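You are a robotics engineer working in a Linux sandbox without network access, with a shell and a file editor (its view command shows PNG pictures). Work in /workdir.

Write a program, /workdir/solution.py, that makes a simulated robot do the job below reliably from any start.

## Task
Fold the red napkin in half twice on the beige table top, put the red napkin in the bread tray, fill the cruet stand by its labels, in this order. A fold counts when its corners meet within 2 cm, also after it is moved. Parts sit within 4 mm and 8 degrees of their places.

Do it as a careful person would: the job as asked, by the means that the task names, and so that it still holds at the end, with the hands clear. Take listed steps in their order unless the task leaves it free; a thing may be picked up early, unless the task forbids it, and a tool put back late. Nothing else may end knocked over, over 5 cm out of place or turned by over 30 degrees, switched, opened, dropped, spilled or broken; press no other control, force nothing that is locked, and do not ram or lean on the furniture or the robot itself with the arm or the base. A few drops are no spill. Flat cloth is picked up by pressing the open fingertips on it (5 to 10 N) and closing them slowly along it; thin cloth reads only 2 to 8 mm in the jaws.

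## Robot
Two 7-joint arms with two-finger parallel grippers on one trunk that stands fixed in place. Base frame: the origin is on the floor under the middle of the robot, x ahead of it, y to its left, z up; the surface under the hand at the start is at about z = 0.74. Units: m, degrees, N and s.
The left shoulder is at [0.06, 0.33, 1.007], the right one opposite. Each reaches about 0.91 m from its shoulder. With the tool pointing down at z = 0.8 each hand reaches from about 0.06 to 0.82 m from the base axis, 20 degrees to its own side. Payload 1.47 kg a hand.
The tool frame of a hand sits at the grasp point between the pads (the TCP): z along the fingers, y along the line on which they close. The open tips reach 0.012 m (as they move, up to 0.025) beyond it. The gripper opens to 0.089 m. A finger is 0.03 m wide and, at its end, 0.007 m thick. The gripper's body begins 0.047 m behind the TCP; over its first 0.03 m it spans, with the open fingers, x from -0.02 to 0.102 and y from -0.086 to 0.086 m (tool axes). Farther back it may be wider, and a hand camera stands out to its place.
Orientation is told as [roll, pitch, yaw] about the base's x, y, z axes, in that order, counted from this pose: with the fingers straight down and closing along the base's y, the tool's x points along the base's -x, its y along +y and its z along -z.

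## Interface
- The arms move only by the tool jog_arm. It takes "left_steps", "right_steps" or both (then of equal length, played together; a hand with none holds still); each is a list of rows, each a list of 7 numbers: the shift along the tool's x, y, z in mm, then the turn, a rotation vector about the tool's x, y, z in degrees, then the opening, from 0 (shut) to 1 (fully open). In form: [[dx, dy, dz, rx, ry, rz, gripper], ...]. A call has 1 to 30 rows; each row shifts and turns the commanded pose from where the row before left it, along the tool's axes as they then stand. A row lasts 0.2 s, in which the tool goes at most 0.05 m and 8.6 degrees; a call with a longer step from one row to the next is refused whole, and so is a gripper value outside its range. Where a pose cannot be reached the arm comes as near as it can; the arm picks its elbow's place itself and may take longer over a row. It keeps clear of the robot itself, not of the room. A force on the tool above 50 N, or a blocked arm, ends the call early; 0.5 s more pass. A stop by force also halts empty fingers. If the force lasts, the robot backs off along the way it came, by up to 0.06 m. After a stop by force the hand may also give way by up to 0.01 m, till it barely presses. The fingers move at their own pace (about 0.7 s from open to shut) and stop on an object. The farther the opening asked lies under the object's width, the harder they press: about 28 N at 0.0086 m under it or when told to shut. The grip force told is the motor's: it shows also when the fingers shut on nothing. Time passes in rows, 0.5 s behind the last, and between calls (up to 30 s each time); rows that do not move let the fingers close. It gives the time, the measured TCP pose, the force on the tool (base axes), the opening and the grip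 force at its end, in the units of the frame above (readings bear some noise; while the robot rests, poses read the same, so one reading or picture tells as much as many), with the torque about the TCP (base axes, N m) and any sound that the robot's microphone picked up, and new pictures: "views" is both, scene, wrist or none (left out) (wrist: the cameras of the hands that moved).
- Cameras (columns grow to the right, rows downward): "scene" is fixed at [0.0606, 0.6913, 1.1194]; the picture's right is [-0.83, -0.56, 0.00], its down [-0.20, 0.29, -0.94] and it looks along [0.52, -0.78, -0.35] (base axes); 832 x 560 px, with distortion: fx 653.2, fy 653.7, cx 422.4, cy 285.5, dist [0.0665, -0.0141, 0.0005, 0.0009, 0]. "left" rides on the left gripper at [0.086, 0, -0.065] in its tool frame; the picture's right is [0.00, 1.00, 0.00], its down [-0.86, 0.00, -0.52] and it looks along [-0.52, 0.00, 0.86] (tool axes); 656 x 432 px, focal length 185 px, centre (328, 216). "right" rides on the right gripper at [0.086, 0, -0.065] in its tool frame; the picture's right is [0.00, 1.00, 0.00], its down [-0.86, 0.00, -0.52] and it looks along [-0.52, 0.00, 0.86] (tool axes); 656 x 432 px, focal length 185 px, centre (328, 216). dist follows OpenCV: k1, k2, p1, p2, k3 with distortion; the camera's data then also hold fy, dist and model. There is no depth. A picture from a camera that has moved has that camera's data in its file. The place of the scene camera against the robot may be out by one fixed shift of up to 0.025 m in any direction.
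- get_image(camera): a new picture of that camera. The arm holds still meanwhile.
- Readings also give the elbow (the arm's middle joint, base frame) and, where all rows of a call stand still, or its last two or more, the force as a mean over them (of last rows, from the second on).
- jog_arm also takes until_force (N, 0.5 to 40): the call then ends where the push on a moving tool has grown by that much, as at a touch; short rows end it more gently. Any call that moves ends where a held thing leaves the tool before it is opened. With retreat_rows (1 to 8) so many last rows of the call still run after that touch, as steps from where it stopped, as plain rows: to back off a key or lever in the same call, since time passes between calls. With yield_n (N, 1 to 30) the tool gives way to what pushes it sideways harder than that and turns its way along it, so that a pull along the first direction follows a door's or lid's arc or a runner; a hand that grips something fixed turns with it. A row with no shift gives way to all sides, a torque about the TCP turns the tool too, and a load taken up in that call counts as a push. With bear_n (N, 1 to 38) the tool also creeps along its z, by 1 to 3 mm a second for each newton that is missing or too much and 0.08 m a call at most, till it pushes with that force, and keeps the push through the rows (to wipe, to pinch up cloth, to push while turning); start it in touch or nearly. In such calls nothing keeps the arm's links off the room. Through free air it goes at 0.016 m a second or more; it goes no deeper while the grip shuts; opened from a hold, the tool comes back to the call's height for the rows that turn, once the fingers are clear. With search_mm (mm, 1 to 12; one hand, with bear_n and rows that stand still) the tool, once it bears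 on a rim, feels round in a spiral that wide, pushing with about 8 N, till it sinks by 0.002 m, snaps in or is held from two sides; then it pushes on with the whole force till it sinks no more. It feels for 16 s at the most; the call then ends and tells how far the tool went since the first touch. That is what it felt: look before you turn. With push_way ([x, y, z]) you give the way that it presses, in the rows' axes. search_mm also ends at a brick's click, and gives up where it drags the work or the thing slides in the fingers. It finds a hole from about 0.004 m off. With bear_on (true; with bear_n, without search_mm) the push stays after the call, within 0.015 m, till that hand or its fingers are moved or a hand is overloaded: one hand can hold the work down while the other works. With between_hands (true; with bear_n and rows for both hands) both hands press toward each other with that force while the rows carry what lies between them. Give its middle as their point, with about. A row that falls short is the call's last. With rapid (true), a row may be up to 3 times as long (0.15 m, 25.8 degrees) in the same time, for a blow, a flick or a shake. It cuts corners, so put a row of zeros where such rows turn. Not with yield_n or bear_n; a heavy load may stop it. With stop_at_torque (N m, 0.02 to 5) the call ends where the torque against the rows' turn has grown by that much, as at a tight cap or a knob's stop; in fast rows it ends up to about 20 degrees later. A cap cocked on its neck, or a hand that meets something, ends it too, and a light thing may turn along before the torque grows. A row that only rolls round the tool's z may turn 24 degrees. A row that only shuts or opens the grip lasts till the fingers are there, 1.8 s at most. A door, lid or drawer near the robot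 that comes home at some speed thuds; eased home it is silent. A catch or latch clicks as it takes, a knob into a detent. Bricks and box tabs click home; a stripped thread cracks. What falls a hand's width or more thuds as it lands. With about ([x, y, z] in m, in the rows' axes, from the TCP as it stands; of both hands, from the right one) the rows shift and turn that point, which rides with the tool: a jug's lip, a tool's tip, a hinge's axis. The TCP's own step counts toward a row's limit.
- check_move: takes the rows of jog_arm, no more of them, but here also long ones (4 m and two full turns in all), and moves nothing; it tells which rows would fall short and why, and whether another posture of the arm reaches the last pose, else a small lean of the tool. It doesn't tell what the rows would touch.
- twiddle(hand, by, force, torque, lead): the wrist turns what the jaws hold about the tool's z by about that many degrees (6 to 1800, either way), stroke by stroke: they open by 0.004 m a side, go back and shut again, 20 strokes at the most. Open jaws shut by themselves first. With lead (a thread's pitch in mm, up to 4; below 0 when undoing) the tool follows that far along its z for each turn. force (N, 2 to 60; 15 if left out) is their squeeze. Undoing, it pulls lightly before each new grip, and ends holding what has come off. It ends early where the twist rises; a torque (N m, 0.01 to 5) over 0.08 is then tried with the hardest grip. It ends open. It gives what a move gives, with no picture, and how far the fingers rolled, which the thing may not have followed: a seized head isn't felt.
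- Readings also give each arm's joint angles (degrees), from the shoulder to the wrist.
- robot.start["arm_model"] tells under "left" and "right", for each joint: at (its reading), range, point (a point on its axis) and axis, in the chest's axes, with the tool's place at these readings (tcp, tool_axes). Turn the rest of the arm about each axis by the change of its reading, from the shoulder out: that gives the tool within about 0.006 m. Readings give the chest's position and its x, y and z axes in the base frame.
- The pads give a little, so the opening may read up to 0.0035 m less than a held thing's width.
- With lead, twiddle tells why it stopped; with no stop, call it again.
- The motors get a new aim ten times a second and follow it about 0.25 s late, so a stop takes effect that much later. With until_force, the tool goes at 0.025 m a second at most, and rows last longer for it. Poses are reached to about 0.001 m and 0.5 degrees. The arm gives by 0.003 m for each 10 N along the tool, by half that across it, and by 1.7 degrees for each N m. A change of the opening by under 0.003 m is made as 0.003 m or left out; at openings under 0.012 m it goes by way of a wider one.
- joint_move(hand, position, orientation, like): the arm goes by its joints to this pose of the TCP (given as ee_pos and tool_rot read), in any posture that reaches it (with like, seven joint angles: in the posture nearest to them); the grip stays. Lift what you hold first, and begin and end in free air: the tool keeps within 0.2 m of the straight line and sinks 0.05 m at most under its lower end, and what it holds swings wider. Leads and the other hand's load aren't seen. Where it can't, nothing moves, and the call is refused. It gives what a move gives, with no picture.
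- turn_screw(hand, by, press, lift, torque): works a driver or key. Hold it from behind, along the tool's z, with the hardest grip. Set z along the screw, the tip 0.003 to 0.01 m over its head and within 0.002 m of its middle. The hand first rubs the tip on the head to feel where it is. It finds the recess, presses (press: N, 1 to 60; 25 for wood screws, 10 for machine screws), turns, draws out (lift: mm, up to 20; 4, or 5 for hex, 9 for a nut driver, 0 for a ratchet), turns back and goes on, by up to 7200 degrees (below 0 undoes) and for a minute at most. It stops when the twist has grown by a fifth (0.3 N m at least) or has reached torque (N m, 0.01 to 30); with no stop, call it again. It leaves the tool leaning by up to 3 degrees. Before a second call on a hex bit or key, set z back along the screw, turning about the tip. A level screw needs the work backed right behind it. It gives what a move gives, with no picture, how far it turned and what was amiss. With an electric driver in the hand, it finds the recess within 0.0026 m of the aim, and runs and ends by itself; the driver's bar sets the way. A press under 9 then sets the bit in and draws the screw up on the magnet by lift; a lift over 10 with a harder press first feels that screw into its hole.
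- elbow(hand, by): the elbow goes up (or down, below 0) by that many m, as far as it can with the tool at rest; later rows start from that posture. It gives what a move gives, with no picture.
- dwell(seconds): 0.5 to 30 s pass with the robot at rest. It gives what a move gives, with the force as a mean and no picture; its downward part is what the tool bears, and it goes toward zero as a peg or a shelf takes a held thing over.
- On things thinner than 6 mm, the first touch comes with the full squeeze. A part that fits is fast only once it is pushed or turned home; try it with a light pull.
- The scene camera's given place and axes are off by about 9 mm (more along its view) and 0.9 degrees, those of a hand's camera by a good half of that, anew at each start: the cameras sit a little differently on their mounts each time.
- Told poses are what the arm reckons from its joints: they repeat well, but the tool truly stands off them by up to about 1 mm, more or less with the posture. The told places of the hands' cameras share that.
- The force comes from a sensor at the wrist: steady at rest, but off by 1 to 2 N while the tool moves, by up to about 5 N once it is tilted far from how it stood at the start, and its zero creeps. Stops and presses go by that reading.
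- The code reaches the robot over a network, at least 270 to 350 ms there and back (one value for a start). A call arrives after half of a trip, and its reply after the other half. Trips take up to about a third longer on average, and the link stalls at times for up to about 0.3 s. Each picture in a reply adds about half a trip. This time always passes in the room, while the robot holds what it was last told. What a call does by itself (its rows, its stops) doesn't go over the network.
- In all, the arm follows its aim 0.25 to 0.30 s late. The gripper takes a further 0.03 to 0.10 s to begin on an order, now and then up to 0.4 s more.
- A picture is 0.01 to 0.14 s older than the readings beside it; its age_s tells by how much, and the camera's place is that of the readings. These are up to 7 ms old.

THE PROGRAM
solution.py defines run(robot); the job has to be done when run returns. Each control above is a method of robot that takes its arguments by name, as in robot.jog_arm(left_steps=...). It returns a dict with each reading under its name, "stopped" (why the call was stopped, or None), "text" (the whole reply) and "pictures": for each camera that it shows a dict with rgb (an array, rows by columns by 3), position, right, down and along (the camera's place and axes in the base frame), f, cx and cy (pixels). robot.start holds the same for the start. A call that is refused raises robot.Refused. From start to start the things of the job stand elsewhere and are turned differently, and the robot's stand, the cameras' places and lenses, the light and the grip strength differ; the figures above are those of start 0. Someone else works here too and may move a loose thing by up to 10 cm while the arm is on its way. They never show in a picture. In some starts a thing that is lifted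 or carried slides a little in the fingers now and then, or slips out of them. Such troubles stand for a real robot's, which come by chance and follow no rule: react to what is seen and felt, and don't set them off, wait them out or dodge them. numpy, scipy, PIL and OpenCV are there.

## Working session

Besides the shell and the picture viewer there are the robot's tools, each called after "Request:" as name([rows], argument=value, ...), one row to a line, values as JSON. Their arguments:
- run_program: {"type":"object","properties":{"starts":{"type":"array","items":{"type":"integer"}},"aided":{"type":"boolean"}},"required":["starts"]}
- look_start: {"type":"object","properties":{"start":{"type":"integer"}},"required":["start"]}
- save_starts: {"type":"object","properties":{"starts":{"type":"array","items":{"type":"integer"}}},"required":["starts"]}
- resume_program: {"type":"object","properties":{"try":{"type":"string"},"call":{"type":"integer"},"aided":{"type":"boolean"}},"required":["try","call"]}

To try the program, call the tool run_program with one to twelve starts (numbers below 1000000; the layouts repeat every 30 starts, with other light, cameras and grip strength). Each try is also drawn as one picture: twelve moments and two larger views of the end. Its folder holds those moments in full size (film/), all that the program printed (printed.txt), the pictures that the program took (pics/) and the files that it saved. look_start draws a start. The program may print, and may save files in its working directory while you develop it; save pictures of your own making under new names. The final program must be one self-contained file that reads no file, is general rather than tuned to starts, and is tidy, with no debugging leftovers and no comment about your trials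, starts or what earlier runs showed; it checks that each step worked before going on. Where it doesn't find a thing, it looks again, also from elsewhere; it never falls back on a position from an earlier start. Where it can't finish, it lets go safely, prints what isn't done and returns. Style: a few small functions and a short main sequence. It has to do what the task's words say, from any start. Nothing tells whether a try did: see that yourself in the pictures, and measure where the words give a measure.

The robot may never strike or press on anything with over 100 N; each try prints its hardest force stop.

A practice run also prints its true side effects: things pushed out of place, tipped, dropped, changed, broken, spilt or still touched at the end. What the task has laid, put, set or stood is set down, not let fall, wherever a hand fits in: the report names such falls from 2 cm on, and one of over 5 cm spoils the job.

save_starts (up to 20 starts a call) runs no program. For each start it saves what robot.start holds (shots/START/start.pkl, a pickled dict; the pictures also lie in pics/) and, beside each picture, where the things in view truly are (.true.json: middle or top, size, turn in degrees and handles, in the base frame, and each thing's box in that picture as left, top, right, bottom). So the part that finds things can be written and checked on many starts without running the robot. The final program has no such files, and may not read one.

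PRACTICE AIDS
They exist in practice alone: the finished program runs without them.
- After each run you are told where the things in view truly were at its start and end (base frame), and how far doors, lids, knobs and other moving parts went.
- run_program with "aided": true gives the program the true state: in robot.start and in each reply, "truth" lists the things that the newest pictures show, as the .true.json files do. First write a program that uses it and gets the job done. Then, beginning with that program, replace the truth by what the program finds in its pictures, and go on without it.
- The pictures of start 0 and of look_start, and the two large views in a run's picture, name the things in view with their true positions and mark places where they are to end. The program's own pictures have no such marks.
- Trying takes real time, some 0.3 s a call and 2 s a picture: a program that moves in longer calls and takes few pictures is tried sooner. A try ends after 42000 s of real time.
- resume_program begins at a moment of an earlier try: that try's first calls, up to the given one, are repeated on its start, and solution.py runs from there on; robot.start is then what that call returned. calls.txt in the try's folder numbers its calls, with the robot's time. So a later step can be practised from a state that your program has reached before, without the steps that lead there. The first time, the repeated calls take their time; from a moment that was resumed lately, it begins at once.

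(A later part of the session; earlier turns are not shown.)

```bash
cd /workdir; wc -l src/*.py; cat src/f_cloth.py
```

```text
   189 src/a_base.py
   215 src/b_rig.py
   212 src/c_find.py
   154 src/d_napkin.py
    79 src/dev.py
   369 src/e_cruets.py
   659 src/f_cloth.py
    54 src/g_main.py
  1931 total


# ---------------------------------------------------------------- handling cloth
# A hold is (offset, spin, lean): a hand's place, spin and lean along the line that the hands share.

PINCH_WIDTH, PINCH_Z, BLUNT = 0.04, 0.767, 0.008
STILL, LEFT_SHOULDER, CHANCE = vec(0, 0), vec(0.06, 0.33), np.random.default_rng(0)


def hold_poses(rig, holds, place, z, line, roll=0):
    """The hands' poses for these holds; with roll, the fingers lean towards the right of the line."""
    along, across = heading(line), heading(line - 90)
    return {hand: rig.arms[hand].in_reach(vec(place + offset * along, z, line + spin, lean * along + roll * across))
            for hand, (offset, spin, lean) in holds.items()}


def widened(holds, by):
    return {hand: (offset + by / 2 * np.sign(offset), spin, lean) for hand, (offset, spin, lean) in holds.items()}


def hand_spin(arm, at, axis, turn, goal):
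    """A spin along this axis that leaves the wrist room to turn on by turn on its way to goal."""
    outward = bearing(np.array([at, goal]) - arm.shoulder[:2])
    spins = wrap(axis + vec(0, 180), outward[0])
    strain = np.maximum(np.abs(spins - outward[0]), np.abs(spins + turn - outward[1]))
    return spins[(np.maximum(strain, 160) - arm.sign * np.sin(np.radians(spins + turn))).argmin()]


def room_to_pinch(scene, pose, stroke=STILL):
    """Whether both fingertips would rest on the table there, not too near the robot and clear of all else."""
    on_table = abs(tool_axes(pose)[2, 1]) < 0.08 and pose[0] > scene.table[0] - 0.36 and pose[1] < scene.table[1] + 0.345
    places = pose[:3] + np.array([vec(STILL, -0.005), vec(stroke, -0.005)])
    if not on_table or pose[0] < 0.24 or norm(places[:, :2] - LEFT_SHOULDER).min() < 0.243:
        return False
    return room_for(*hand_balls(places, tool_axes(pose), PINCH_WIDTH), scene.obstacles()).min() > 0.003


def arms_apart(rig, poses):
    """Whether the hands have room side by side, and their forearms too with the elbows a little out."""
    (left, radii), (right, _) = (arm.balls(arm.inverse(poses[hand][None], 0)[0], PINCH_WIDTH) for hand, arm in rig.arms.items())
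    radii = np.minimum(radii, 0.047)
    return (norm(left[0, :, None] - right[0]) - radii[:, None] - radii).min() > 0.02


def can_pinch(rig, scene, poses):
    return all(room_to_pinch(scene, pose) for pose in poses.values()) and arms_apart(rig, poses)


def touch_down(rig, poses, opening):
    """Bring the fingertips from above to just over the table; rises again if something is in the way."""
    stopped = rig.move({hand: [dict(to=pose + (0, 0, 0.08, 0, 0, 0), opening=opening), dict(to=pose, rows=3)]
                        for hand, pose in poses.items()}, step=0.048)
    if stopped:
        rig.move({hand: dict(by=(0, 0, 0.06)) for hand in poses})
    return not stopped


def pinch(rig, poses, outward=STILL, force=7, layers=None):
    """Pinch up the cloth at each hand's pose and lift it a little; lets go again unless all hands hold some.

    At an edge that faces outward the inner finger stands still, so that the rest of the cloth stays put.
    Where several layers have to be caught, layers gives the hand and the least and most that its jaws then read.
    """
    if not touch_down(rig, poses, PINCH_WIDTH):
        return False
    for _ in range(3):
        if (gap := max(map(rig.width, poses))) > 0.015:
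            rig.opening.update(dict.fromkeys(poses, gap))
            shut = dict(opening=0, by=vec(outward * (0.003 - gap / 2), 0), rows=gap / (0.004 if outward.any() else 0.007))
            rig.move({hand: [dict(rows=5), shut] for hand in poses}, bear_n=force)
    rig.move({hand: dict(by=(0, 0, 0.02)) for hand in poses})
    peek(rig, 'pinched', *(layers[:1] if layers else []))
    if holds_cloth(rig, poses) and (layers is None or layers[1] < rig.width(layers[0]) < layers[2]):
        return True
    rig.move({hand: dict(z=pose[2] + 0.004) for hand, pose in poses.items()})
    let_go(rig, poses, outward, PINCH_WIDTH + 0.005)
    return False


def holds_cloth(rig, hands):
    return all(0.0006 < rig.width(hand) < 0.02 for hand in hands)


def let_go(rig, hands, way=None, opening=PINCH_WIDTH):
    """Open the fingers and rise. Given a way, one finger holds the cloth down and the other strokes it flat that way."""
    if way is None:
        rig.move({hand: dict(opening=opening, rows=3) for hand in hands})
    else:
        stroke = dict(opening=opening, by=vec(way * (opening / 2 - 0.002), -1.3 * opening ** 2), rows=opening / 0.006)
        rig.move({hand: [dict(rows=5), stroke] for hand in hands}, bear_n=7)
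    rig.move({hand: dict(by=(0, 0, 0.07), rows=3) for hand in hands})


def sweep_up(rig, pose, outward, depth, rise, least):
    """Grip all layers at an edge with the left hand; lets go again unless its jaws then read at least least.

    The inner finger stands at the pose, this deep inside the edge; the outer one, lower by rise, sweeps in over the table.
    """
    start, gaps = vec(0.7 * depth * outward, 0, 0, 0, 0), np.linspace(depth + 0.005, 0, 14)
    pose, slopes = rig.arms["left"].in_reach(pose + start) - start, np.minimum(rise / (gaps + 0.007), 0.2)
    shifts = np.c_[np.outer(FINGERTIP * slopes + gaps / 2, outward), (gaps / 2 + 0.007) * slopes - 1.3 * gaps ** 2,
                   0 * gaps, -np.outer(np.degrees(slopes), outward)]
    if not touch_down(rig, {"left": pose + shifts[0] + (0, 0, 0.004, 0, 0, 0)}, gaps[0]):
        return False
    steps = [dict(by=step[:3], lean=pose[4:] + shift[4:], opening=gap)
             for step, shift, gap in zip(np.diff(shifts, axis=0), shifts[1:], gaps[1:])]
    rig.move({"left": [dict(rows=6), *steps, dict(rows=2)]}, bear_n=10)
    rig.move({"left": dict(opening=0)})
    peek(rig, 'swept', 'left')
    if least < rig.width("left") < 0.02:
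        return True
    let_go(rig, ["left"], outward, depth)
    return False


def draw_taut(rig, holds, line, longest):
    """Part the hands until the hanging cloth is taut between them; returns the holds for that width."""
    def span():
        return norm(rig.pose("left")[:2] - rig.pose("right")[:2])

    rig.move({"right": dict(by=vec((span() - longest) * heading(line), 0))}, until_force=2.5, step=0.002)
    log('  taut', round(2 * holds["left"][0], 4), round(span(), 4), round(longest, 4))
    return widened(holds, span() - 0.003 - 2 * holds["left"][0])


def carry(rig, holds, stops, roll=0):
    """Take the held cloth through (place, height, line, rows) stops."""
    poses = [(hold_poses(rig, holds, place, z, line, roll), rows) for place, z, line, rows in stops]
    return rig.move({hand: [dict(to=pose[hand], rows=rows) for pose, rows in poses] for hand in holds}, step=0.048)


def hoist(rig, holds, lines, place, z):
    """Lift the held cloth clear and bring it to hang over a place, turning it from one line to the other."""
    here = np.mean([rig.pose(hand)[:2] for hand in holds], 0)
    return carry(rig, holds, [(here + share * (place - here), z - 0.1 * (1 - share) * (z > 1), np.interp(share, (0, 1), lines), 3)
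                              for share in (0.1, 0.6, 1, 1)])


def lay(rig, holds, lines, end, side, length):
    """Lift cloth that will hang by this length and lay it down as far as end.

    The hands move to the right of their line, or with side -1 to its left. If they are held up, the left goes on alone.
    """
    way, touch, line = side * heading(lines[1] - 90), TABLE_Z + 0.002 + length, lines[1]
    start, low = end - (length - 0.01) * way, PINCH_Z + 0.002
    landing = [(start + 0.02 * way, touch - 0.012, line, 3), (end - 0.015 * way, low + 0.016, line, length / 0.026), (end, low, line, 2)]
    if (hoist(rig, holds, lines, start - 0.03 * way, touch + 0.03) or carry(rig, holds, landing)) and rig.pose("left")[2] > 0.82:
        log('HELD UP')
        rig.move({"right": [dict(opening=PINCH_WIDTH, rows=3), dict(by=(0, -0.12, 0.03))]}, step=0.02)
        middle = (start + end) / 2 + (0, 0.06)
        rig.move({"left": [dict(to=middle, z=1.1), dict(to=rig.arms["left"].in_reach(vec(middle, low + 0.01, rig.pose("left")[3], 0, 0)))]})
    peek(rig, 'laid')


# ---------------------------------------------------------------- spreading the napkin

def hem_spots(napkin, first, last, way, depth=0.021):
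    """Choices of (place, outward) for pinching near both ends of a straight stretch of outline, and the way inward."""
    along = unit(napkin.at(last) - napkin.at(first))
    inward = depth * way * left_of(along)
    return [[(napkin.at(end + side * way * slide) + inward, -side * along) for slide in (7, 14, 21, 28)]
            for end, side in ((first, 1), (last, -1))], inward


def lifting_pairs(napkin, free_side, turn):
    """Pairs of places that may be neighbouring corners, as (merit, choices, inward or None).

    What hung lowest, towards free_side, is the surest; with turn, the right edge comes first.
    """
    angles, free = napkin.angles(12), free_side * (napkin.outline - napkin.outline.mean(0))[:, 0]
    for pair in map(list, itertools.combinations(napkin.tips(), 2)):
        tips = napkin.outline[pair]
        outward = [unit(napkin.at(tip) - (napkin.at(tip - 12) + napkin.at(tip + 12)) / 2) for tip in pair]
        merit = (np.interp(norm(tips[0] - tips[1]), (0, SIDE, 0.34, 0.5), (0, 0.48, 0.48, 0)) + 2 * free[pair].max()
                 - 0.0015 * np.maximum(angles[pair] - 90, 0).sum())
        yield (merit - (napkin.area > 0.7),
               [[(tip - depth * out, out) for depth in (0.019, 0.03, 0.045)] for tip, out in zip(tips, outward)], None)
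    for tip, way in itertools.product(napkin.tips(), (-1, 1) if free_side else ()):
        count = napkin.straight_run(tip, way)
        pair = [tip, min((tip + way * np.arange(max(count - 20, 0), count + 1)) % len(angles), key=lambda i: angles[i])]
        length, blunt = norm(napkin.at(pair[0]) - napkin.at(pair[1])), np.minimum(np.abs(angles[pair] - 90), 60)
        if length > 0.17:
            yield (0.3 + 1.5 * length + np.sort(free[pair]) @ (0.3, 2) - blunt @ (0.002, 0.001), *hem_spots(napkin, *pair, way))
    if napkin.area > (0.74 if list(napkin.square())[1].max() < 0.015 else 0.85):
        ends, flaws = norm(napkin.corners()[:, None] - napkin.outline).argmin(1), napkin.flaws()
        for side, liking in enumerate((0.03 if turn else -0.007, 0.008 * free_side, -0.1, -0.008 * free_side)):
            yield 2 + liking - flaws[side], *hem_spots(napkin, *ends[[side, side - 3]], 1)


def plan_pinches(rig, scene, choices):
    """Poses for both hands at the first free choices, the line between them, and the holds along it."""
    spots = [next(((at, out) for at, out in end if room_to_pinch(scene, vec(at, PINCH_Z, bearing(out), 0, 0))), None)
             for end in choices]
    if None in spots:
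        return None
    spots.sort(key=lambda spot: -spot[0] @ (0.2, 1))
    across = spots[0][0] - spots[1][0]
    line, poses, holds = wrap(bearing(across), 90), {}, {}
    for (hand, arm), (at, out) in zip(rig.arms.items(), spots):
        turn, offset = wrap(90 * arm.sign - bearing(out), 90 - line), arm.sign * (norm(across) / 2 + 0.003)
        spin = hand_spin(arm, at, bearing(out), turn, scene.spread + (-0.15, offset))
        poses[hand], holds[hand] = arm.in_reach(vec(at, PINCH_Z, spin, 0, 0)), (offset, spin + turn - 90, 0)
    if can_pinch(rig, scene, poses) and arms_apart(rig, hold_poses(rig, holds, scene.spread, 1, 90)):
        return poses, line, holds
    return None


def lay_out(rig, scene, holds, line, free_side):
    """Lay the napkin, held by a hem, flat with its free edge far from the robot (1) or near it (-1)."""
    lay(rig, holds, (line, 90), scene.spread - (0.124 * free_side, 0), -free_side, SIDE - 0.02)
    let_go(rig, holds, vec(-free_side, 0))
    return free_side


def shake_out(rig, scene, poses, line, holds, inward, face):
    """Lift the napkin by two places and lay it out, with face -1 the other side up; returns the side of its free edge."""
    log('pair', inward is not None, False, poses['left'].round(2), poses['right'].round(2))
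    if not pinch(rig, poses, STILL if inward is None else -unit(inward)):
        return None
    if inward is not None:
        return lay_out(rig, scene, holds, line, face * np.sign(heading(line - 90) @ inward))
    middle = scene.spread
    carry(rig, widened(holds, 0.04), [(middle + (0, 0.04), 1.0, 90, 1)])
    rig.move({"right": dict(to=vec(middle[0], rig.pose("left")[1] - 0.37))}, until_force=2.5)
    span = min(rig.pose("left")[1] - rig.pose("right")[1] - 0.01, 0.3)
    lay(rig, widened(holds, span - 2 * holds["left"][0]), (90, 90), middle - (0.11, 0), -1, 0.25)
    let_go(rig, holds)
    return 1


def draw_out(rig, scene, pose, length=0.24):
    """Lift the napkin with the left hand alone, to hang by about this length, and lay it in the open."""
    rig.rest("right")
    if pinch(rig, {"left": pose}):
        lay(rig, {"left": (0, pose[3] - 90, 0)}, (90, 90), scene.spread + (-0.07, 0.03), -1, length)
        let_go(rig, ["left"])
    gather(rig, scene.spread)
    return 1


def fetch(rig, scene, napkin):
    """Draw out a napkin that two hands cannot get at."""
    log('pair F F')
    spots = napkin.outline[::5] + 0.025 * left_of(unit(np.roll(napkin.outline, -3, 0) - np.roll(napkin.outline, 3, 0)))[::5]
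    for spot, spin in itertools.product(sorted(spots, key=lambda spot: norm(spot - scene.spread + (0.1, -0.1))), (0, 45, -45, 90)):
        if room_to_pinch(scene, vec(spot, PINCH_Z, spin, 0, 0)):
            if room_to_pinch(scene, pose := rig.arms["left"].in_reach(vec(spot, PINCH_Z, spin, 0, 0))):
                return draw_out(rig, scene, pose)
    raise Failed("the napkin cannot be reached")


def take_out(rig, scene, towards=STILL):
    """Lift the napkin out of the tray by its top layer, as far towards a corner as there is room, so that it falls open."""
    rig.rest("right")
    rig.travel("left", vec(scene.tray[:2] + (0, 0.03), 0.95, scene.tray[2], 0, 0))
    rig.move({"left": dict(opening=OPEN)})
    spots = scene.tray[:2] + grid(*[np.linspace(-0.045, 0.045, 7)] * 2) @ heading(scene.tray[2] + vec(0, 90))
    view = rig.look("left")
    red = view.sample(redness(view), at_height(spots[:, None] + 0.02 * heading(vec(0, 90, 180, 270)), TABLE_Z + 0.01)) > 0.25
    if red.any():
        spot = spots[(red.sum(1) + spots @ towards - 0.3 * norm(spots - scene.tray[:2])).argmax()]
        draw_out(rig, scene, rig.arms["left"].in_reach(vec(spot, PINCH_Z + 0.012, scene.tray[2], 0, 0)), 0.33)
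    gather(rig, scene.spread)


def recover(rig, scene):
    """See the napkin on the table; if it is not there, look in the tray and take it out."""
    for _ in range(4):
        napkin = look_at_napkin(rig, scene.spread)
        if napkin and (distance_to(at_height(napkin.outline, TABLE_Z), [tray_box(scene.tray)]) > 0).mean() > 0.3:
< truncated lines 281-376 >
...ide in (-1, 1)])
    return ends, -left_of(unit(ends[1] - ends[0]))


def free_corners(rig, place, way):
    """The two corners that lie ahead of the hands, each as its own hand sees it, and how much the blunter one lacks."""
    found, missing = [], 0
    for hand in HANDS:
        if not (napkin := Napkin([rig.look(hand)], place)):
            return None, SIDE
        where = way + unit(rig.pose(hand)[:2] - place), (napkin.outline - place) @ way > 0.045
        found.append(napkin.corner(*where))
        missing = max(missing, napkin.square_corner(*where)[1])
    return np.array(found), missing


def line_up(rig, holds, place, line, side):
    """Lower the held edge by steps, following the edge under it as that shifts; returns the place and line it ends at.

    The fingers lean outward on the way down, so that the flap beyond them is not tucked under.
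    """
    for height in (0.02, 0.01, 0.01, 0.01):
        carry(rig, holds, [(place, PINCH_Z + height, line, 5)], 18 * side)
        way = side * heading(line - 90)
        rig.robot.tag = f'laid{height}'
        left, right = (overhang(rig.look(hand), place + (offset - 0.015 * np.sign(offset)) * heading(line) + FLAP * way, way)
                       for hand, (offset, _, _) in holds.items())
        log('  overhang', round(left, 4), round(right, 4), place, round(line, 2)); nap('lineup')
        place, line = place + (left + right) / 2 * way, line - side * np.degrees((left - right) / (2 * holds["left"][0] + 0.03))
        if height < 0.02 and max(left, right) < 0.009:
            break
    carry(rig, holds, [(place, PINCH_Z + 0.004, line, 3)])
    return place, line


def drape(rig, holds, line, way, edge):
    """Lift the napkin, held by a hem, and lay its lower half down, to end at this place and face this way.

    Returns the holds and the free corners; no corners if the cloth slips or they will not lie smooth and square.
    """
    for again in range(4):
        hoist(rig, holds, (FOLD_LINE if again else line, FOLD_LINE), edge + 0.025 * way, PINCH_Z + SIDE)
        if not holds_cloth(rig, holds):
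            break
        if not again:
            holds = draw_taut(rig, holds, FOLD_LINE, 2.06 * holds["left"][0] + 0.006)
        carry(rig, holds, [(edge - back * way, PINCH_Z + height, FOLD_LINE, rows) for back, height, rows in DRAPING])
        rig.robot.tag = 'half'
        targets, missing = free_corners(rig, edge - 0.14 * way, way)
        if targets is None or not holds_cloth(rig, holds):
            break
        log('targets', again, targets.round(3).tolist(), 'span', round(norm(targets[0] - targets[1]), 3), (targets - edge) @ way, 'missing', round(missing, 4)); nap('half')
        missing += max(0, 0.325 - norm(targets[0] - targets[1]))
        if max(missing / 0.02, np.ptp(targets @ way) / 0.04) < slack(rig):
            return holds, targets
    return holds, None


def close_fold(rig, holds, targets, side):
    """Set the held corners down on these free ones and stroke them flat; returns the way that the hems face."""
    line = np.clip(bearing(targets[0] - targets[1]), FOLD_LINE - 8, FOLD_LINE + 8)
    place = targets.mean(0) - (FLAP + 0.005) * side * heading(line - 90)
    place, line = line_up(rig, holds, place, line, side)
    way = side * heading(line - 90)
    let_go(rig, holds, way)
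    if touch_down(rig, hold_poses(rig, widened(holds, -0.022), place - 0.004 * way, PINCH_Z + 0.002, line), 0.004):
        let_go(rig, holds, way, 0.052)
    return way


def first_fold(rig, scene, ends):
    """Fold the flat napkin in half by the hem with these ends; returns the way that the hems then face, or None."""
    (poses, line, holds), outward = hem_holds(rig, ends), -left_of(unit(ends[1] - ends[0]))
    log('pair', True, False, poses['left'].round(2), poses['right'].round(2))
    if not pinch(rig, poses, outward):
        return None
    side = np.sign(heading(line - 90) @ outward)
    way = side * heading(FOLD_LINE - 90)
    holds, targets = drape(rig, holds, line, way, hem_place(scene.table, way))
    if targets is None:
        log('F1 abort')
        lay_out(rig, scene, holds, FOLD_LINE, 1 if scene.table[0] > 0.585 else -1)
        return None
    return close_fold(rig, holds, targets, side)


def hem_gap(rig, hem_way):
    """How far apart the corners lie after the first fold, at the worse end; each hand looks at the end below it."""
    rig.move({hand: dict(by=vec(0.03 * hem_way, 0), opening=0.004) for hand in HANDS})
    middle, gaps = (rig.pose("left") + rig.pose("right"))[:2] / 2, []
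    for hand in HANDS:
        rig.robot.tag = 'hems'
        view, ways = rig.look(hand), np.array([unit(rig.pose(hand)[:2] - middle), hem_way])
        if not (napkin := Napkin([view], middle)):
            return SIDE
        corners = open_corner(view, napkin, ways, TABLE_Z + 0.002)
        gaps.append(norm(corners[:, None] - corners).max())
        log('HEMGAP', hand, round(1000 * gaps[-1]), ((corners - corners[-1]) @ ways.T * 1000).round().tolist()); state('hem', ways)
    return max(gaps)


def middle_line(napkin, hem_way):
    """Both ends of the line that halves the doubled napkin; the end at the hem comes last."""
    hem_way = unit(edge_facing(napkin, hem_way)[1] - edge_facing(napkin, -hem_way)[1])
    along, depths = heading(wrap(bearing(hem_way) + 90, 0, 180)), napkin.outline @ hem_way
    hem = napkin.outline[depths > depths.max() - 0.045] @ along
    return napkin.crossings(((hem.min() + hem.max()) / 2 + MIDDLE_LEAD) * along, hem_way)


def lopsided(view, middle, along, hem_way):
    """By how much the near half of a napkin held at its middle outreaches the far half, along the hem and across it."""
    offsets = grid(np.arange(-0.18, 0.18, 0.001), np.arange(0, 0.13, 0.001))
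    points = at_height(middle + offsets @ [along, hem_way], TABLE_Z + 0.003)
    red = view.sample(cv2.erode(redness(view), np.ones((2, 2))), points) > 0.25
    near, far = offsets[np.where(red[:, None], offsets @ [[-0.5, 0.5], [1, 1]], -1).argmax(0)]
    return vec(-near[0] - far[0], near[1] - far[1])


def lay_back(rig, poses, along):
    """Set down a napkin that was pinched up along its middle, and stroke it flat both ways."""
    rig.move({hand: dict(z=pose[2] + 0.004) for hand, pose in poses.items()})
    let_go(rig, poses, along, 0.075)
    if touch_down(rig, poses, 0.004):
        let_go(rig, poses, -along, 0.075)


def pinch_middle(rig, scene, hem_way):
    """Pinch up both layers of the doubled napkin, so that its halves are alike; returns the holds and their line, or None."""
    hem_hand = HANDS[int(hem_way[1] < 0)]
    leans = (-13, 6) if hem_hand == "left" else (-3, 13)
    for _ in range(3):
        napkin = look_at_napkin(rig, scene.spread)
        if not 0.43 < napkin.area < 0.58:
            return None
        ends = middle_line(napkin, hem_way)
        hem_way = unit(ends[1] - ends[0])
        poses, line, holds = edge_holds(rig, ends, 0, 0.019, leans)
        rig.move({hand: [dict(to=pose, by=(0, 0, 0.08)), dict(by=(0, 0, -0.04))] for hand, pose in poses.items()})
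        rig.robot.tag = 'hover'
        ends[1] += np.clip(overhang(rig.look(hem_hand), ends[1], hem_way), -0.008, 0.008) * hem_way
        poses, line, holds = edge_holds(rig, ends, 0, 0.019, leans)
        along = heading(line - 90)
        log('MID', hem_hand, ends.round(4).tolist(), {h: p.round(4).tolist() for h, p in poses.items()}); state('pre', np.array([along, hem_way]))
        if pinch(rig, poses, STILL, 10, (hem_hand, 0.002, 0.007)):
            rig.move({hand: dict(by=(0, 0, 0.025)) for hand in holds})
            rig.robot.tag = 'mid'
            view = rig.look(hem_hand)
            uneven = norm(lopsided(view, ends.mean(0), along, hem_way) - (MIDDLE_LEAD, 0.001))
            log('LOPSIDED', *(1000 * lopsided(view, ends.mean(0), along, hem_way)).round().astype(int), round(1000 * overhang(view, ends[1] - 0.01 * hem_way, hem_way))); state('mid')
            if uneven < 0.014 * slack(rig) and overhang(view, ends[1] - 0.01 * hem_way, hem_way) < 0:
                return holds, line
            lay_back(rig, poses, along)
    return None


def second_fold(rig, scene, holds, line):
    """Lift the doubled napkin, held along its middle, so that its halves hang together, and draw them out on the table.

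    Returns the folded napkin's middle and the way that its open end faces.
    """
    lines = line, np.interp(scene.table[0], (0.56, 0.71), (115, 90))
    line, along, end = lines[1], heading(lines[1] - 90), scene.table + (max(-0.295, 0.33 - scene.table[0]), 0.13)
    hoist(rig, holds, lines, end + 0.255 * along, PINCH_Z + 0.175)
    WAYS[0] = np.array([along, left_of(along) * np.sign(left_of(along) @ WAYS[0][1])])
    carry(rig, holds, [(end + ahead * along, PINCH_Z + height, line, rows) for ahead, height, rows in LANDING])
    let_go(rig, holds, -along, 0.045)
    state('free')
    rig.move({hand: dict(z=0.92) for hand in HANDS})
    rig.rest("right")
    return end + 0.06 * along, along


def inspect(rig, scene, middle, ways, floor=TABLE_Z):
    """Look closely with the left hand at the folded napkin's open corner; returns it and how far apart its corners lie."""
    place = middle + (0.015, 0.1) @ ways
    for height in (0.82, 0.85, 0.89):
        pose = rig.arms["left"].in_reach(vec(place, height, wrap(bearing(ways[0]), bearing(place - LEFT_SHOULDER)), 0, 0))
        if room_for(*hand_balls(pose[:3], tool_axes(pose), OPEN), scene.obstacles()) > 0.008:
            break
    rig.move({"left": [dict(to=pose, z=max(height, 0.86), opening=OPEN), dict(to=pose)]})
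    rig.robot.tag = 'inspect'
    view = rig.look("left")
    rig.move({"left": dict(z=0.9)})
    napkin = Napkin([view], middle, floor + 0.003)
    if not napkin.quartered():
        log('GAP', 320, napkin.area); state('seen', ways)
        return napkin, SIDE
    ways = turned_by(ways, wrap(bearing(napkin.diagonals()[0]) + 45 - bearing(ways[0]), 0, 90))
    corners = open_corner(view, napkin, ways, floor + 0.003)
    log('GAP', round(1000 * norm(corners[:, None] - corners).max()), ((corners - corners[-1]) @ ways.T * 1000).round().tolist(), round(napkin.area, 3)); state('seen', ways)
    return napkin, norm(corners[:, None] - corners).max()


# ---------------------------------------------------------------- moving the folded napkin

FOLD_DEPTH, ALONE = 0.052, {"left": (0, 0, 0)}
# Ways for the gripped fold, as (distance ahead, height, rows).
ALONG_TABLE = [(0.06, 0.08, 5), (0.08, 0.08, 2), (0.15, 0.04, 6), (0.19, 0.016, 4), (0.19, 0.006, 2)]
OVER_RIM = [(0.1, 0.08, 6), (0.18, 0.08, 6), (0.25, 0.04, 6), (0.29, 0.02, 4), (0.29, 0.01, 2)]


def slide(rig, start, end, turn):
    """Press on the napkin's middle, and slide and turn it on the table."""
    arm = rig.arms["left"]
    spin = bearing(start - arm.shoulder[:2]) + 45 - turn / 2
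    if touch_down(rig, {"left": arm.in_reach(vec(start, PINCH_Z - 0.002, spin, 0, 0))}, 0.08):
        rig.move({"left": [dict(rows=5), dict(by=vec(end - start, 0), spin=spin + turn)]}, step=0.015, bear_n=6)
        rig.move({"left": dict(by=(0, 0, 0.07), rows=3)})


def grip_fold(rig, middle, way, rise, least):
    """Find the folded napkin anew, and grip all layers at the edge that faces this way; tells whether that worked."""
    rig.travel("left", vec(middle + 0.05 * way, 0.98, 0, 0, 0))
    rig.move({"left": dict(opening=OPEN)})
    rig.robot.tag = 'slid'
    napkin = Napkin([rig.look("left")], middle)
    state('slid')
    if not napkin.quartered():
        return False
    ends, outward = edge_facing(napkin, way)
    place = napkin.crossings(ends.mean(0), outward)[1] - FOLD_DEPTH * outward
    pose = rig.arms["left"].in_reach(vec(place, TABLE_Z + FINGERTIP, bearing(outward) + 90, 0, 0))
    return sweep_up(rig, pose, outward, FOLD_DEPTH, rise, least)


def draw_along(rig, napkin, ways, start, way, stops):
    """Slide the folded napkin to start, grip its second fold and draw it this way through the stops.

    Returns the ways that its open sides then face, or None if it could not be gripped.
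    """
    corners = napkin.corners()
    facing = max(left_of(unit(corners - np.roll(corners, -1, 0))), key=lambda out: -out @ ways[0])
    slide(rig, corners.mean(0), start, wrap(bearing(way) - bearing(facing)))
    if not any(grip_fold(rig, start, way, *grip) for grip in ((0.003, 0.004), (0.0015, 0.004), (0.0015, 0.0006))):
        return None
    state('tgrip')
    carry(rig, ALONE, [(start + ahead * way, PINCH_Z + height, bearing(way) + 90, rows) for ahead, height, rows in stops])
    state('laid')
    let_go(rig, ALONE, way)
    return turned_by(ways, bearing(-way) - bearing(ways[0]))


def settle(rig, scene, middle, ways):
    """Draw the folded napkin along the table, which pulls its lower layers straight.

    Returns it and the ways that its open sides face; if its corners do not meet, shakes it open and returns None.
    """
    napkin, gap = inspect(rig, scene, middle, ways)
    start, way = vec(scene.spread[0], scene.table[1] + 0.26), vec(0, -1)
    if not napkin.quartered() or (ways := draw_along(rig, napkin, ways, start, way, ALONG_TABLE)) is None:
        return None
    napkin, gap = inspect(rig, scene, start + 0.16 * way, ways)
    if gap < CORNER_GAP * slack(rig):
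        log('TABLE OK', rig.reading['time'])
        return napkin, ways
    if napkin:
        spot = napkin.corner(ways.sum(0)) - 0.03 * ways.sum(0)
        draw_out(rig, scene, rig.arms["left"].in_reach(vec(spot, PINCH_Z + 0.006, 0, 0, 0)), 0.33)
    return None


def look_at_tray(rig, scene):
    """Find the tray anew, from before it and if need be from above it."""
    for ahead in (0.16, 0.03):
        rig.travel("left", vec(scene.tray[:2] + (0, ahead), 0.98, 0, 0, 0))
        rig.move({"left": dict(opening=OPEN)})
        rig.robot.tag = 'tray'
        tray, fit = find_tray([rig.look("left")], scene.tray, (0.12, 0.12, 27))
        log('tray', scene.tray, tray, round(fit, 2), TRUTH.get('bread tray', {}).get('centre'))
        if fit > 0.5:
            scene.tray = tray
            return
    raise Failed("the bread tray is not in sight")


def lies_in(tray, napkin):
    return bool(napkin) and np.abs((napkin.outline - tray[:2]) @ heading(tray[2] + vec(0, 90)).T).max() < 0.12


def put_in_tray(rig, scene, napkin, ways):
    """Draw the folded napkin over the tray's rim; returns how far apart its corners then lie.

    If they do not meet, or it does not lie within the tray, takes it out again and returns None.
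    """
    look_at_tray(rig, scene)
    way = heading(scene.tray[2] - 90)
    if (ways := draw_along(rig, napkin, ways, scene.tray[:2] - 0.25 * way, way, OVER_RIM)) is None:
        return None
    napkin, gap = inspect(rig, scene, scene.tray[:2], ways, TABLE_Z + 0.004)
    if gap < CORNER_GAP * slack(rig) and lies_in(scene.tray, napkin):
        log('DONE x', round(1000 * gap), rig.reading['time'])
        return gap
    take_out(rig, scene, ways.sum(0))
    return None
```

```bash
cd /workdir; cat src/g_main.py; cat src/dev.py; cat w/x14.py; cat mk.sh
```

```text
# ---------------------------------------------------------------- the job

CORNER_GAP, PATIENCE = 0.015, 1500


def slack(rig):
    """By what factor the checks on a fold are eased: a little as time goes on, and wholly once patience runs out."""
    return np.interp(rig.reading["time"], (0.6 * PATIENCE, PATIENCE, PATIENCE + 1), (1, 1.15, 15))


def fold_twice(rig, scene):
    """Fold the napkin twice, starting anew when a fold fails; returns its middle and the ways that its open sides face."""
    hem_way, setbacks = None, 0
    while True:
        hem_way = first_fold(rig, scene, spread(rig, scene, hem_way, setbacks))
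        setbacks = setbacks + 1 if hem_way is None else 0
        if not setbacks and hem_gap(rig, hem_way) < 0.021 * slack(rig) and (held := pinch_middle(rig, scene, hem_way)):
            middle, along = second_fold(rig, scene, *held)
            return middle, np.array([along, left_of(along) * np.sign(left_of(along) @ hem_way)])


def fold_into_tray(rig, scene):
    """Fold the napkin and lay it in the tray, anew until its corners meet in both places; returns how far apart they lie."""
    while True:
        gather(rig, scene.spread)
        folded = settle(rig, scene, *fold_twice(rig, scene))
        if folded and (gap := put_in_tray(rig, scene, *folded)) is not None:
            return gap


def stand_clear(rig):
    """Set down whatever the hands hold, open them and raise them."""
    for hand in HANDS:
        if rig.opening[hand] == 0:
            rig.move({hand: dict(z=PINCH_Z + 0.005)}, until_force=3)
        if rig.pose(hand)[2] < 1 or rig.opening[hand] == 0:
            rig.move({hand: [dict(opening=max(LOOSE, rig.width(hand)), rows=4), dict(z=1.0)]})


def run(robot):
    rig, left = Rig(robot), ["fold the napkin and put it in the tray", "fill the cruet stand"]
    try:
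        find_bearings(rig)
        gap = fold_into_tray(rig, make_room(rig, take_stock(rig)))
        if gap > 0.02:
            print(f"Not done well: the napkin's corners seem to lie {100 * gap:.1f} cm apart.")
        left.pop(0)
        rig.move({"left": dict(z=1.0)})
        fill_stand(rig)
    except (Failed, robot.Refused) as reason:
        print(f"Not done: {'; '.join(left)} ({reason}).")
    stand_clear(rig)


# ================================================================ DEV
import os, re, pickle, time, traceback
np.set_printoptions(precision=3, suppress=True, linewidth=170)
START = int(re.findall(r'start(\d+)', os.getcwd())[-1]) if 'start' in os.getcwd() else -1
TRUTH = {}
_log = open('log.txt', 'a') if START >= 0 else None
_t0 = time.time()
def log(*a):
    if _log: _log.write(' '.join(map(str, a)) + '\n'); _log.flush()
class Spy:
    def __init__(s, robot):
        s.r = robot; s.start = robot.start; s.Refused = robot.Refused; s.n = 0; s.calls = 0; s.last = robot.start; s.tag = ''; s.take(robot.start); s.rig = None
    def take(s, o):
        tr = o.get('truth')
        if tr:
            for t in (tr['things'] if isinstance(tr, dict) else tr): TRUTH[t['name']] = t
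        if 'left_ee_pos' in o: s.last = o
    def __getattr__(s, name):
        def f(**kw):
            s.calls += 1
            try: o = getattr(s.r, name)(**kw)
            except s.Refused as e:
                log('REFUSED', name, str(e)[:200]); raise
            s.take(o)
            if o.get('stopped'): log(f'  #{s.calls} t{o.get("time")} STOP', o['stopped'][:90], *([(o[h + '_ee_pos'], o[h + '_wrist_force'], o[h + '_joint angles']) for h in HANDS] if 'limit' in o['stopped'] or 'blocked' in o['stopped'] else []))
            if name != 'get_image':
                m = re.findall(r'(?:sound|heard|thud|click)[^\n]*', o.get('text', ''))
                if m: log(f'  #{s.calls} SOUND', m)
            for h, p in (o.get('pictures') or {}).items():
                pickle.dump(dict(pic=p, truth=dict(TRUTH), last={k: v for k, v in s.last.items() if k not in ('pictures', 'arm_model')},
                                 shift=s.rig.mounts.get(h) if s.rig else None), open(f'shot_{s.calls:03d}_{h}_{s.tag}.pkl', 'wb'))
            return o
        return f
def say(rig, hand, tag=''):
    o = rig.reading
    log(f"#{rig.robot.calls} t{o['time']} wall{time.time()-_t0:.0f} {tag} {hand}", rig.pose(hand), 'q', rig.joints(hand).round(), 'F', o[hand + '_wrist_force'], 'w', o[hand + '_grip_width'])
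def devrig(robot):
    spy = Spy(robot); rig = Rig(spy); spy.rig = rig; return rig
def nap(tag=''):
    n = TRUTH.get('red napkin')
    if n:
        c = np.array(n['own_corners']); d = np.sort([norm(a - b) for a, b in itertools.combinations(c, 2)])
        log('  NAP', tag, n['own_corners'], 'top', n['top_z'], 'mm', (1000 * d).round().astype(int))
def peek(rig, tag, *cams):
    rig.robot.tag = tag
    for c in cams: rig.picture(c)
    for h in HANDS: say(rig, h, tag)
    if cams: nap(tag)
ROUNDS = 20
TRY = int(re.findall(r'runs/(\d+)', os.getcwd())[-1]) if 'runs' in os.getcwd() else 0
NM = dict(salt='salt cellar', pepper='pepper pot', oil='oil cruet', vinegar='vinegar cruet', herbs='herb shaker')
def err(n, p):
    t = TRUTH.get(NM.get(n, 'cruet stand'))
    return f"err {((vec(p)[:2] - t['centre'][:2]) * 1000).round(1)} tilt {t['tilt']} z {t['foot_top_z']}" if t else ''
def compare(sc):
    if TRUTH: log('  cmp', ' '.join(f"{n}:{1000 * norm(sc.cruets[n][:2] - TRUTH[NM[n]]['centre'][:2]):.0f}" if n in sc.cruets else n + ':MISSING' for n in NM if NM[n] in TRUTH), [n for n in NM if TRUTH.get(NM[n], {}).get('tilt', 0) > 10])
VAR = {}; WALL = 1e9; LAB = [0, 1, 2, 3]; WAYS = [np.eye(2)]; CNT = dict(r=0)
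_look = look_at_napkin
def look_at_napkin(rig, middle):
    tag = str(CNT['r']); CNT['r'] += 1
    rig.robot.tag = 'look' + tag; n = _look(rig, middle)
    log('ROUND', tag, 'call', rig.robot.calls, 'area', round(n.area, 3), *((side_lengths(n.corners()), list(n.square())[1]) if n else ()), 't', rig.reading['time'], 'wall', round(time.time() - _t0)); nap()
    if time.time() - _t0 > WALL and not .46 < n.area < .54 and not .21 < n.area < .3: raise Failed('wall cap')
    return n
_fc = free_corners
def free_corners(rig, place, way):
    r = _fc(rig, place, way)
    if 'red napkin' in TRUTH and abs(way[1]) > .7:
        c = np.array(TRUTH['red napkin']['own_corners']); o = np.argsort(c[:, 2]); T, B = (sorted(p, key=lambda i: c[i, 0]) for p in (o[2:], o[:2]))
        LAB[:] = [T[1], B[1], B[0], T[0]]; log('LAB', list(map(int, LAB)))
    return r
def state(tag, ways=None, *more):
    if 'red napkin' not in TRUTH: return
    if ways is not None: WAYS[0] = ways
    c = np.array(TRUTH['red napkin']['own_corners'])[LAB]
    M = np.block([[WAYS[0].T, np.zeros((2, 1))], [0, 0, 1]]) * 1000; n = TRUTH['red napkin']
    log('ST', tag, round(1000 * norm(c[:, None] - c).max()), repr((c @ M).round().tolist()), 'top', round(1000 * n['top_z'] - 740), 'Q', repr((np.array(n['corners']) @ M).round().tolist()), *more)
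_Rig=Rig
class Rig(_Rig):
    def __init__(s,robot): super().__init__(robot); robot.rig=s
_run=run; _pm=hem_gap
def hem_gap(rig,hem): state('f1',np.array([heading(wrap(bearing(hem)+90,0,180)),hem])); return _pm(rig,hem)
def run(robot):
    global WALL
    WALL=6600; spy=Spy(robot)
    try: _run(spy)
    except Exception: log(traceback.format_exc())
    state('end'); log('FINISH t',spy.last['time'],'wall',round(time.time()-_t0))
_slack=slack
def slack(rig): return 15 if time.time()-_t0>5200 else _slack(rig)
#!/bin/sh
cd /workdir; cat src/[a-h]_*.py src/dev.py $(for x in "$@"; do echo w/$x.py; done) > solution.py; python3 -c "import solution" && wc -l solution.py
```

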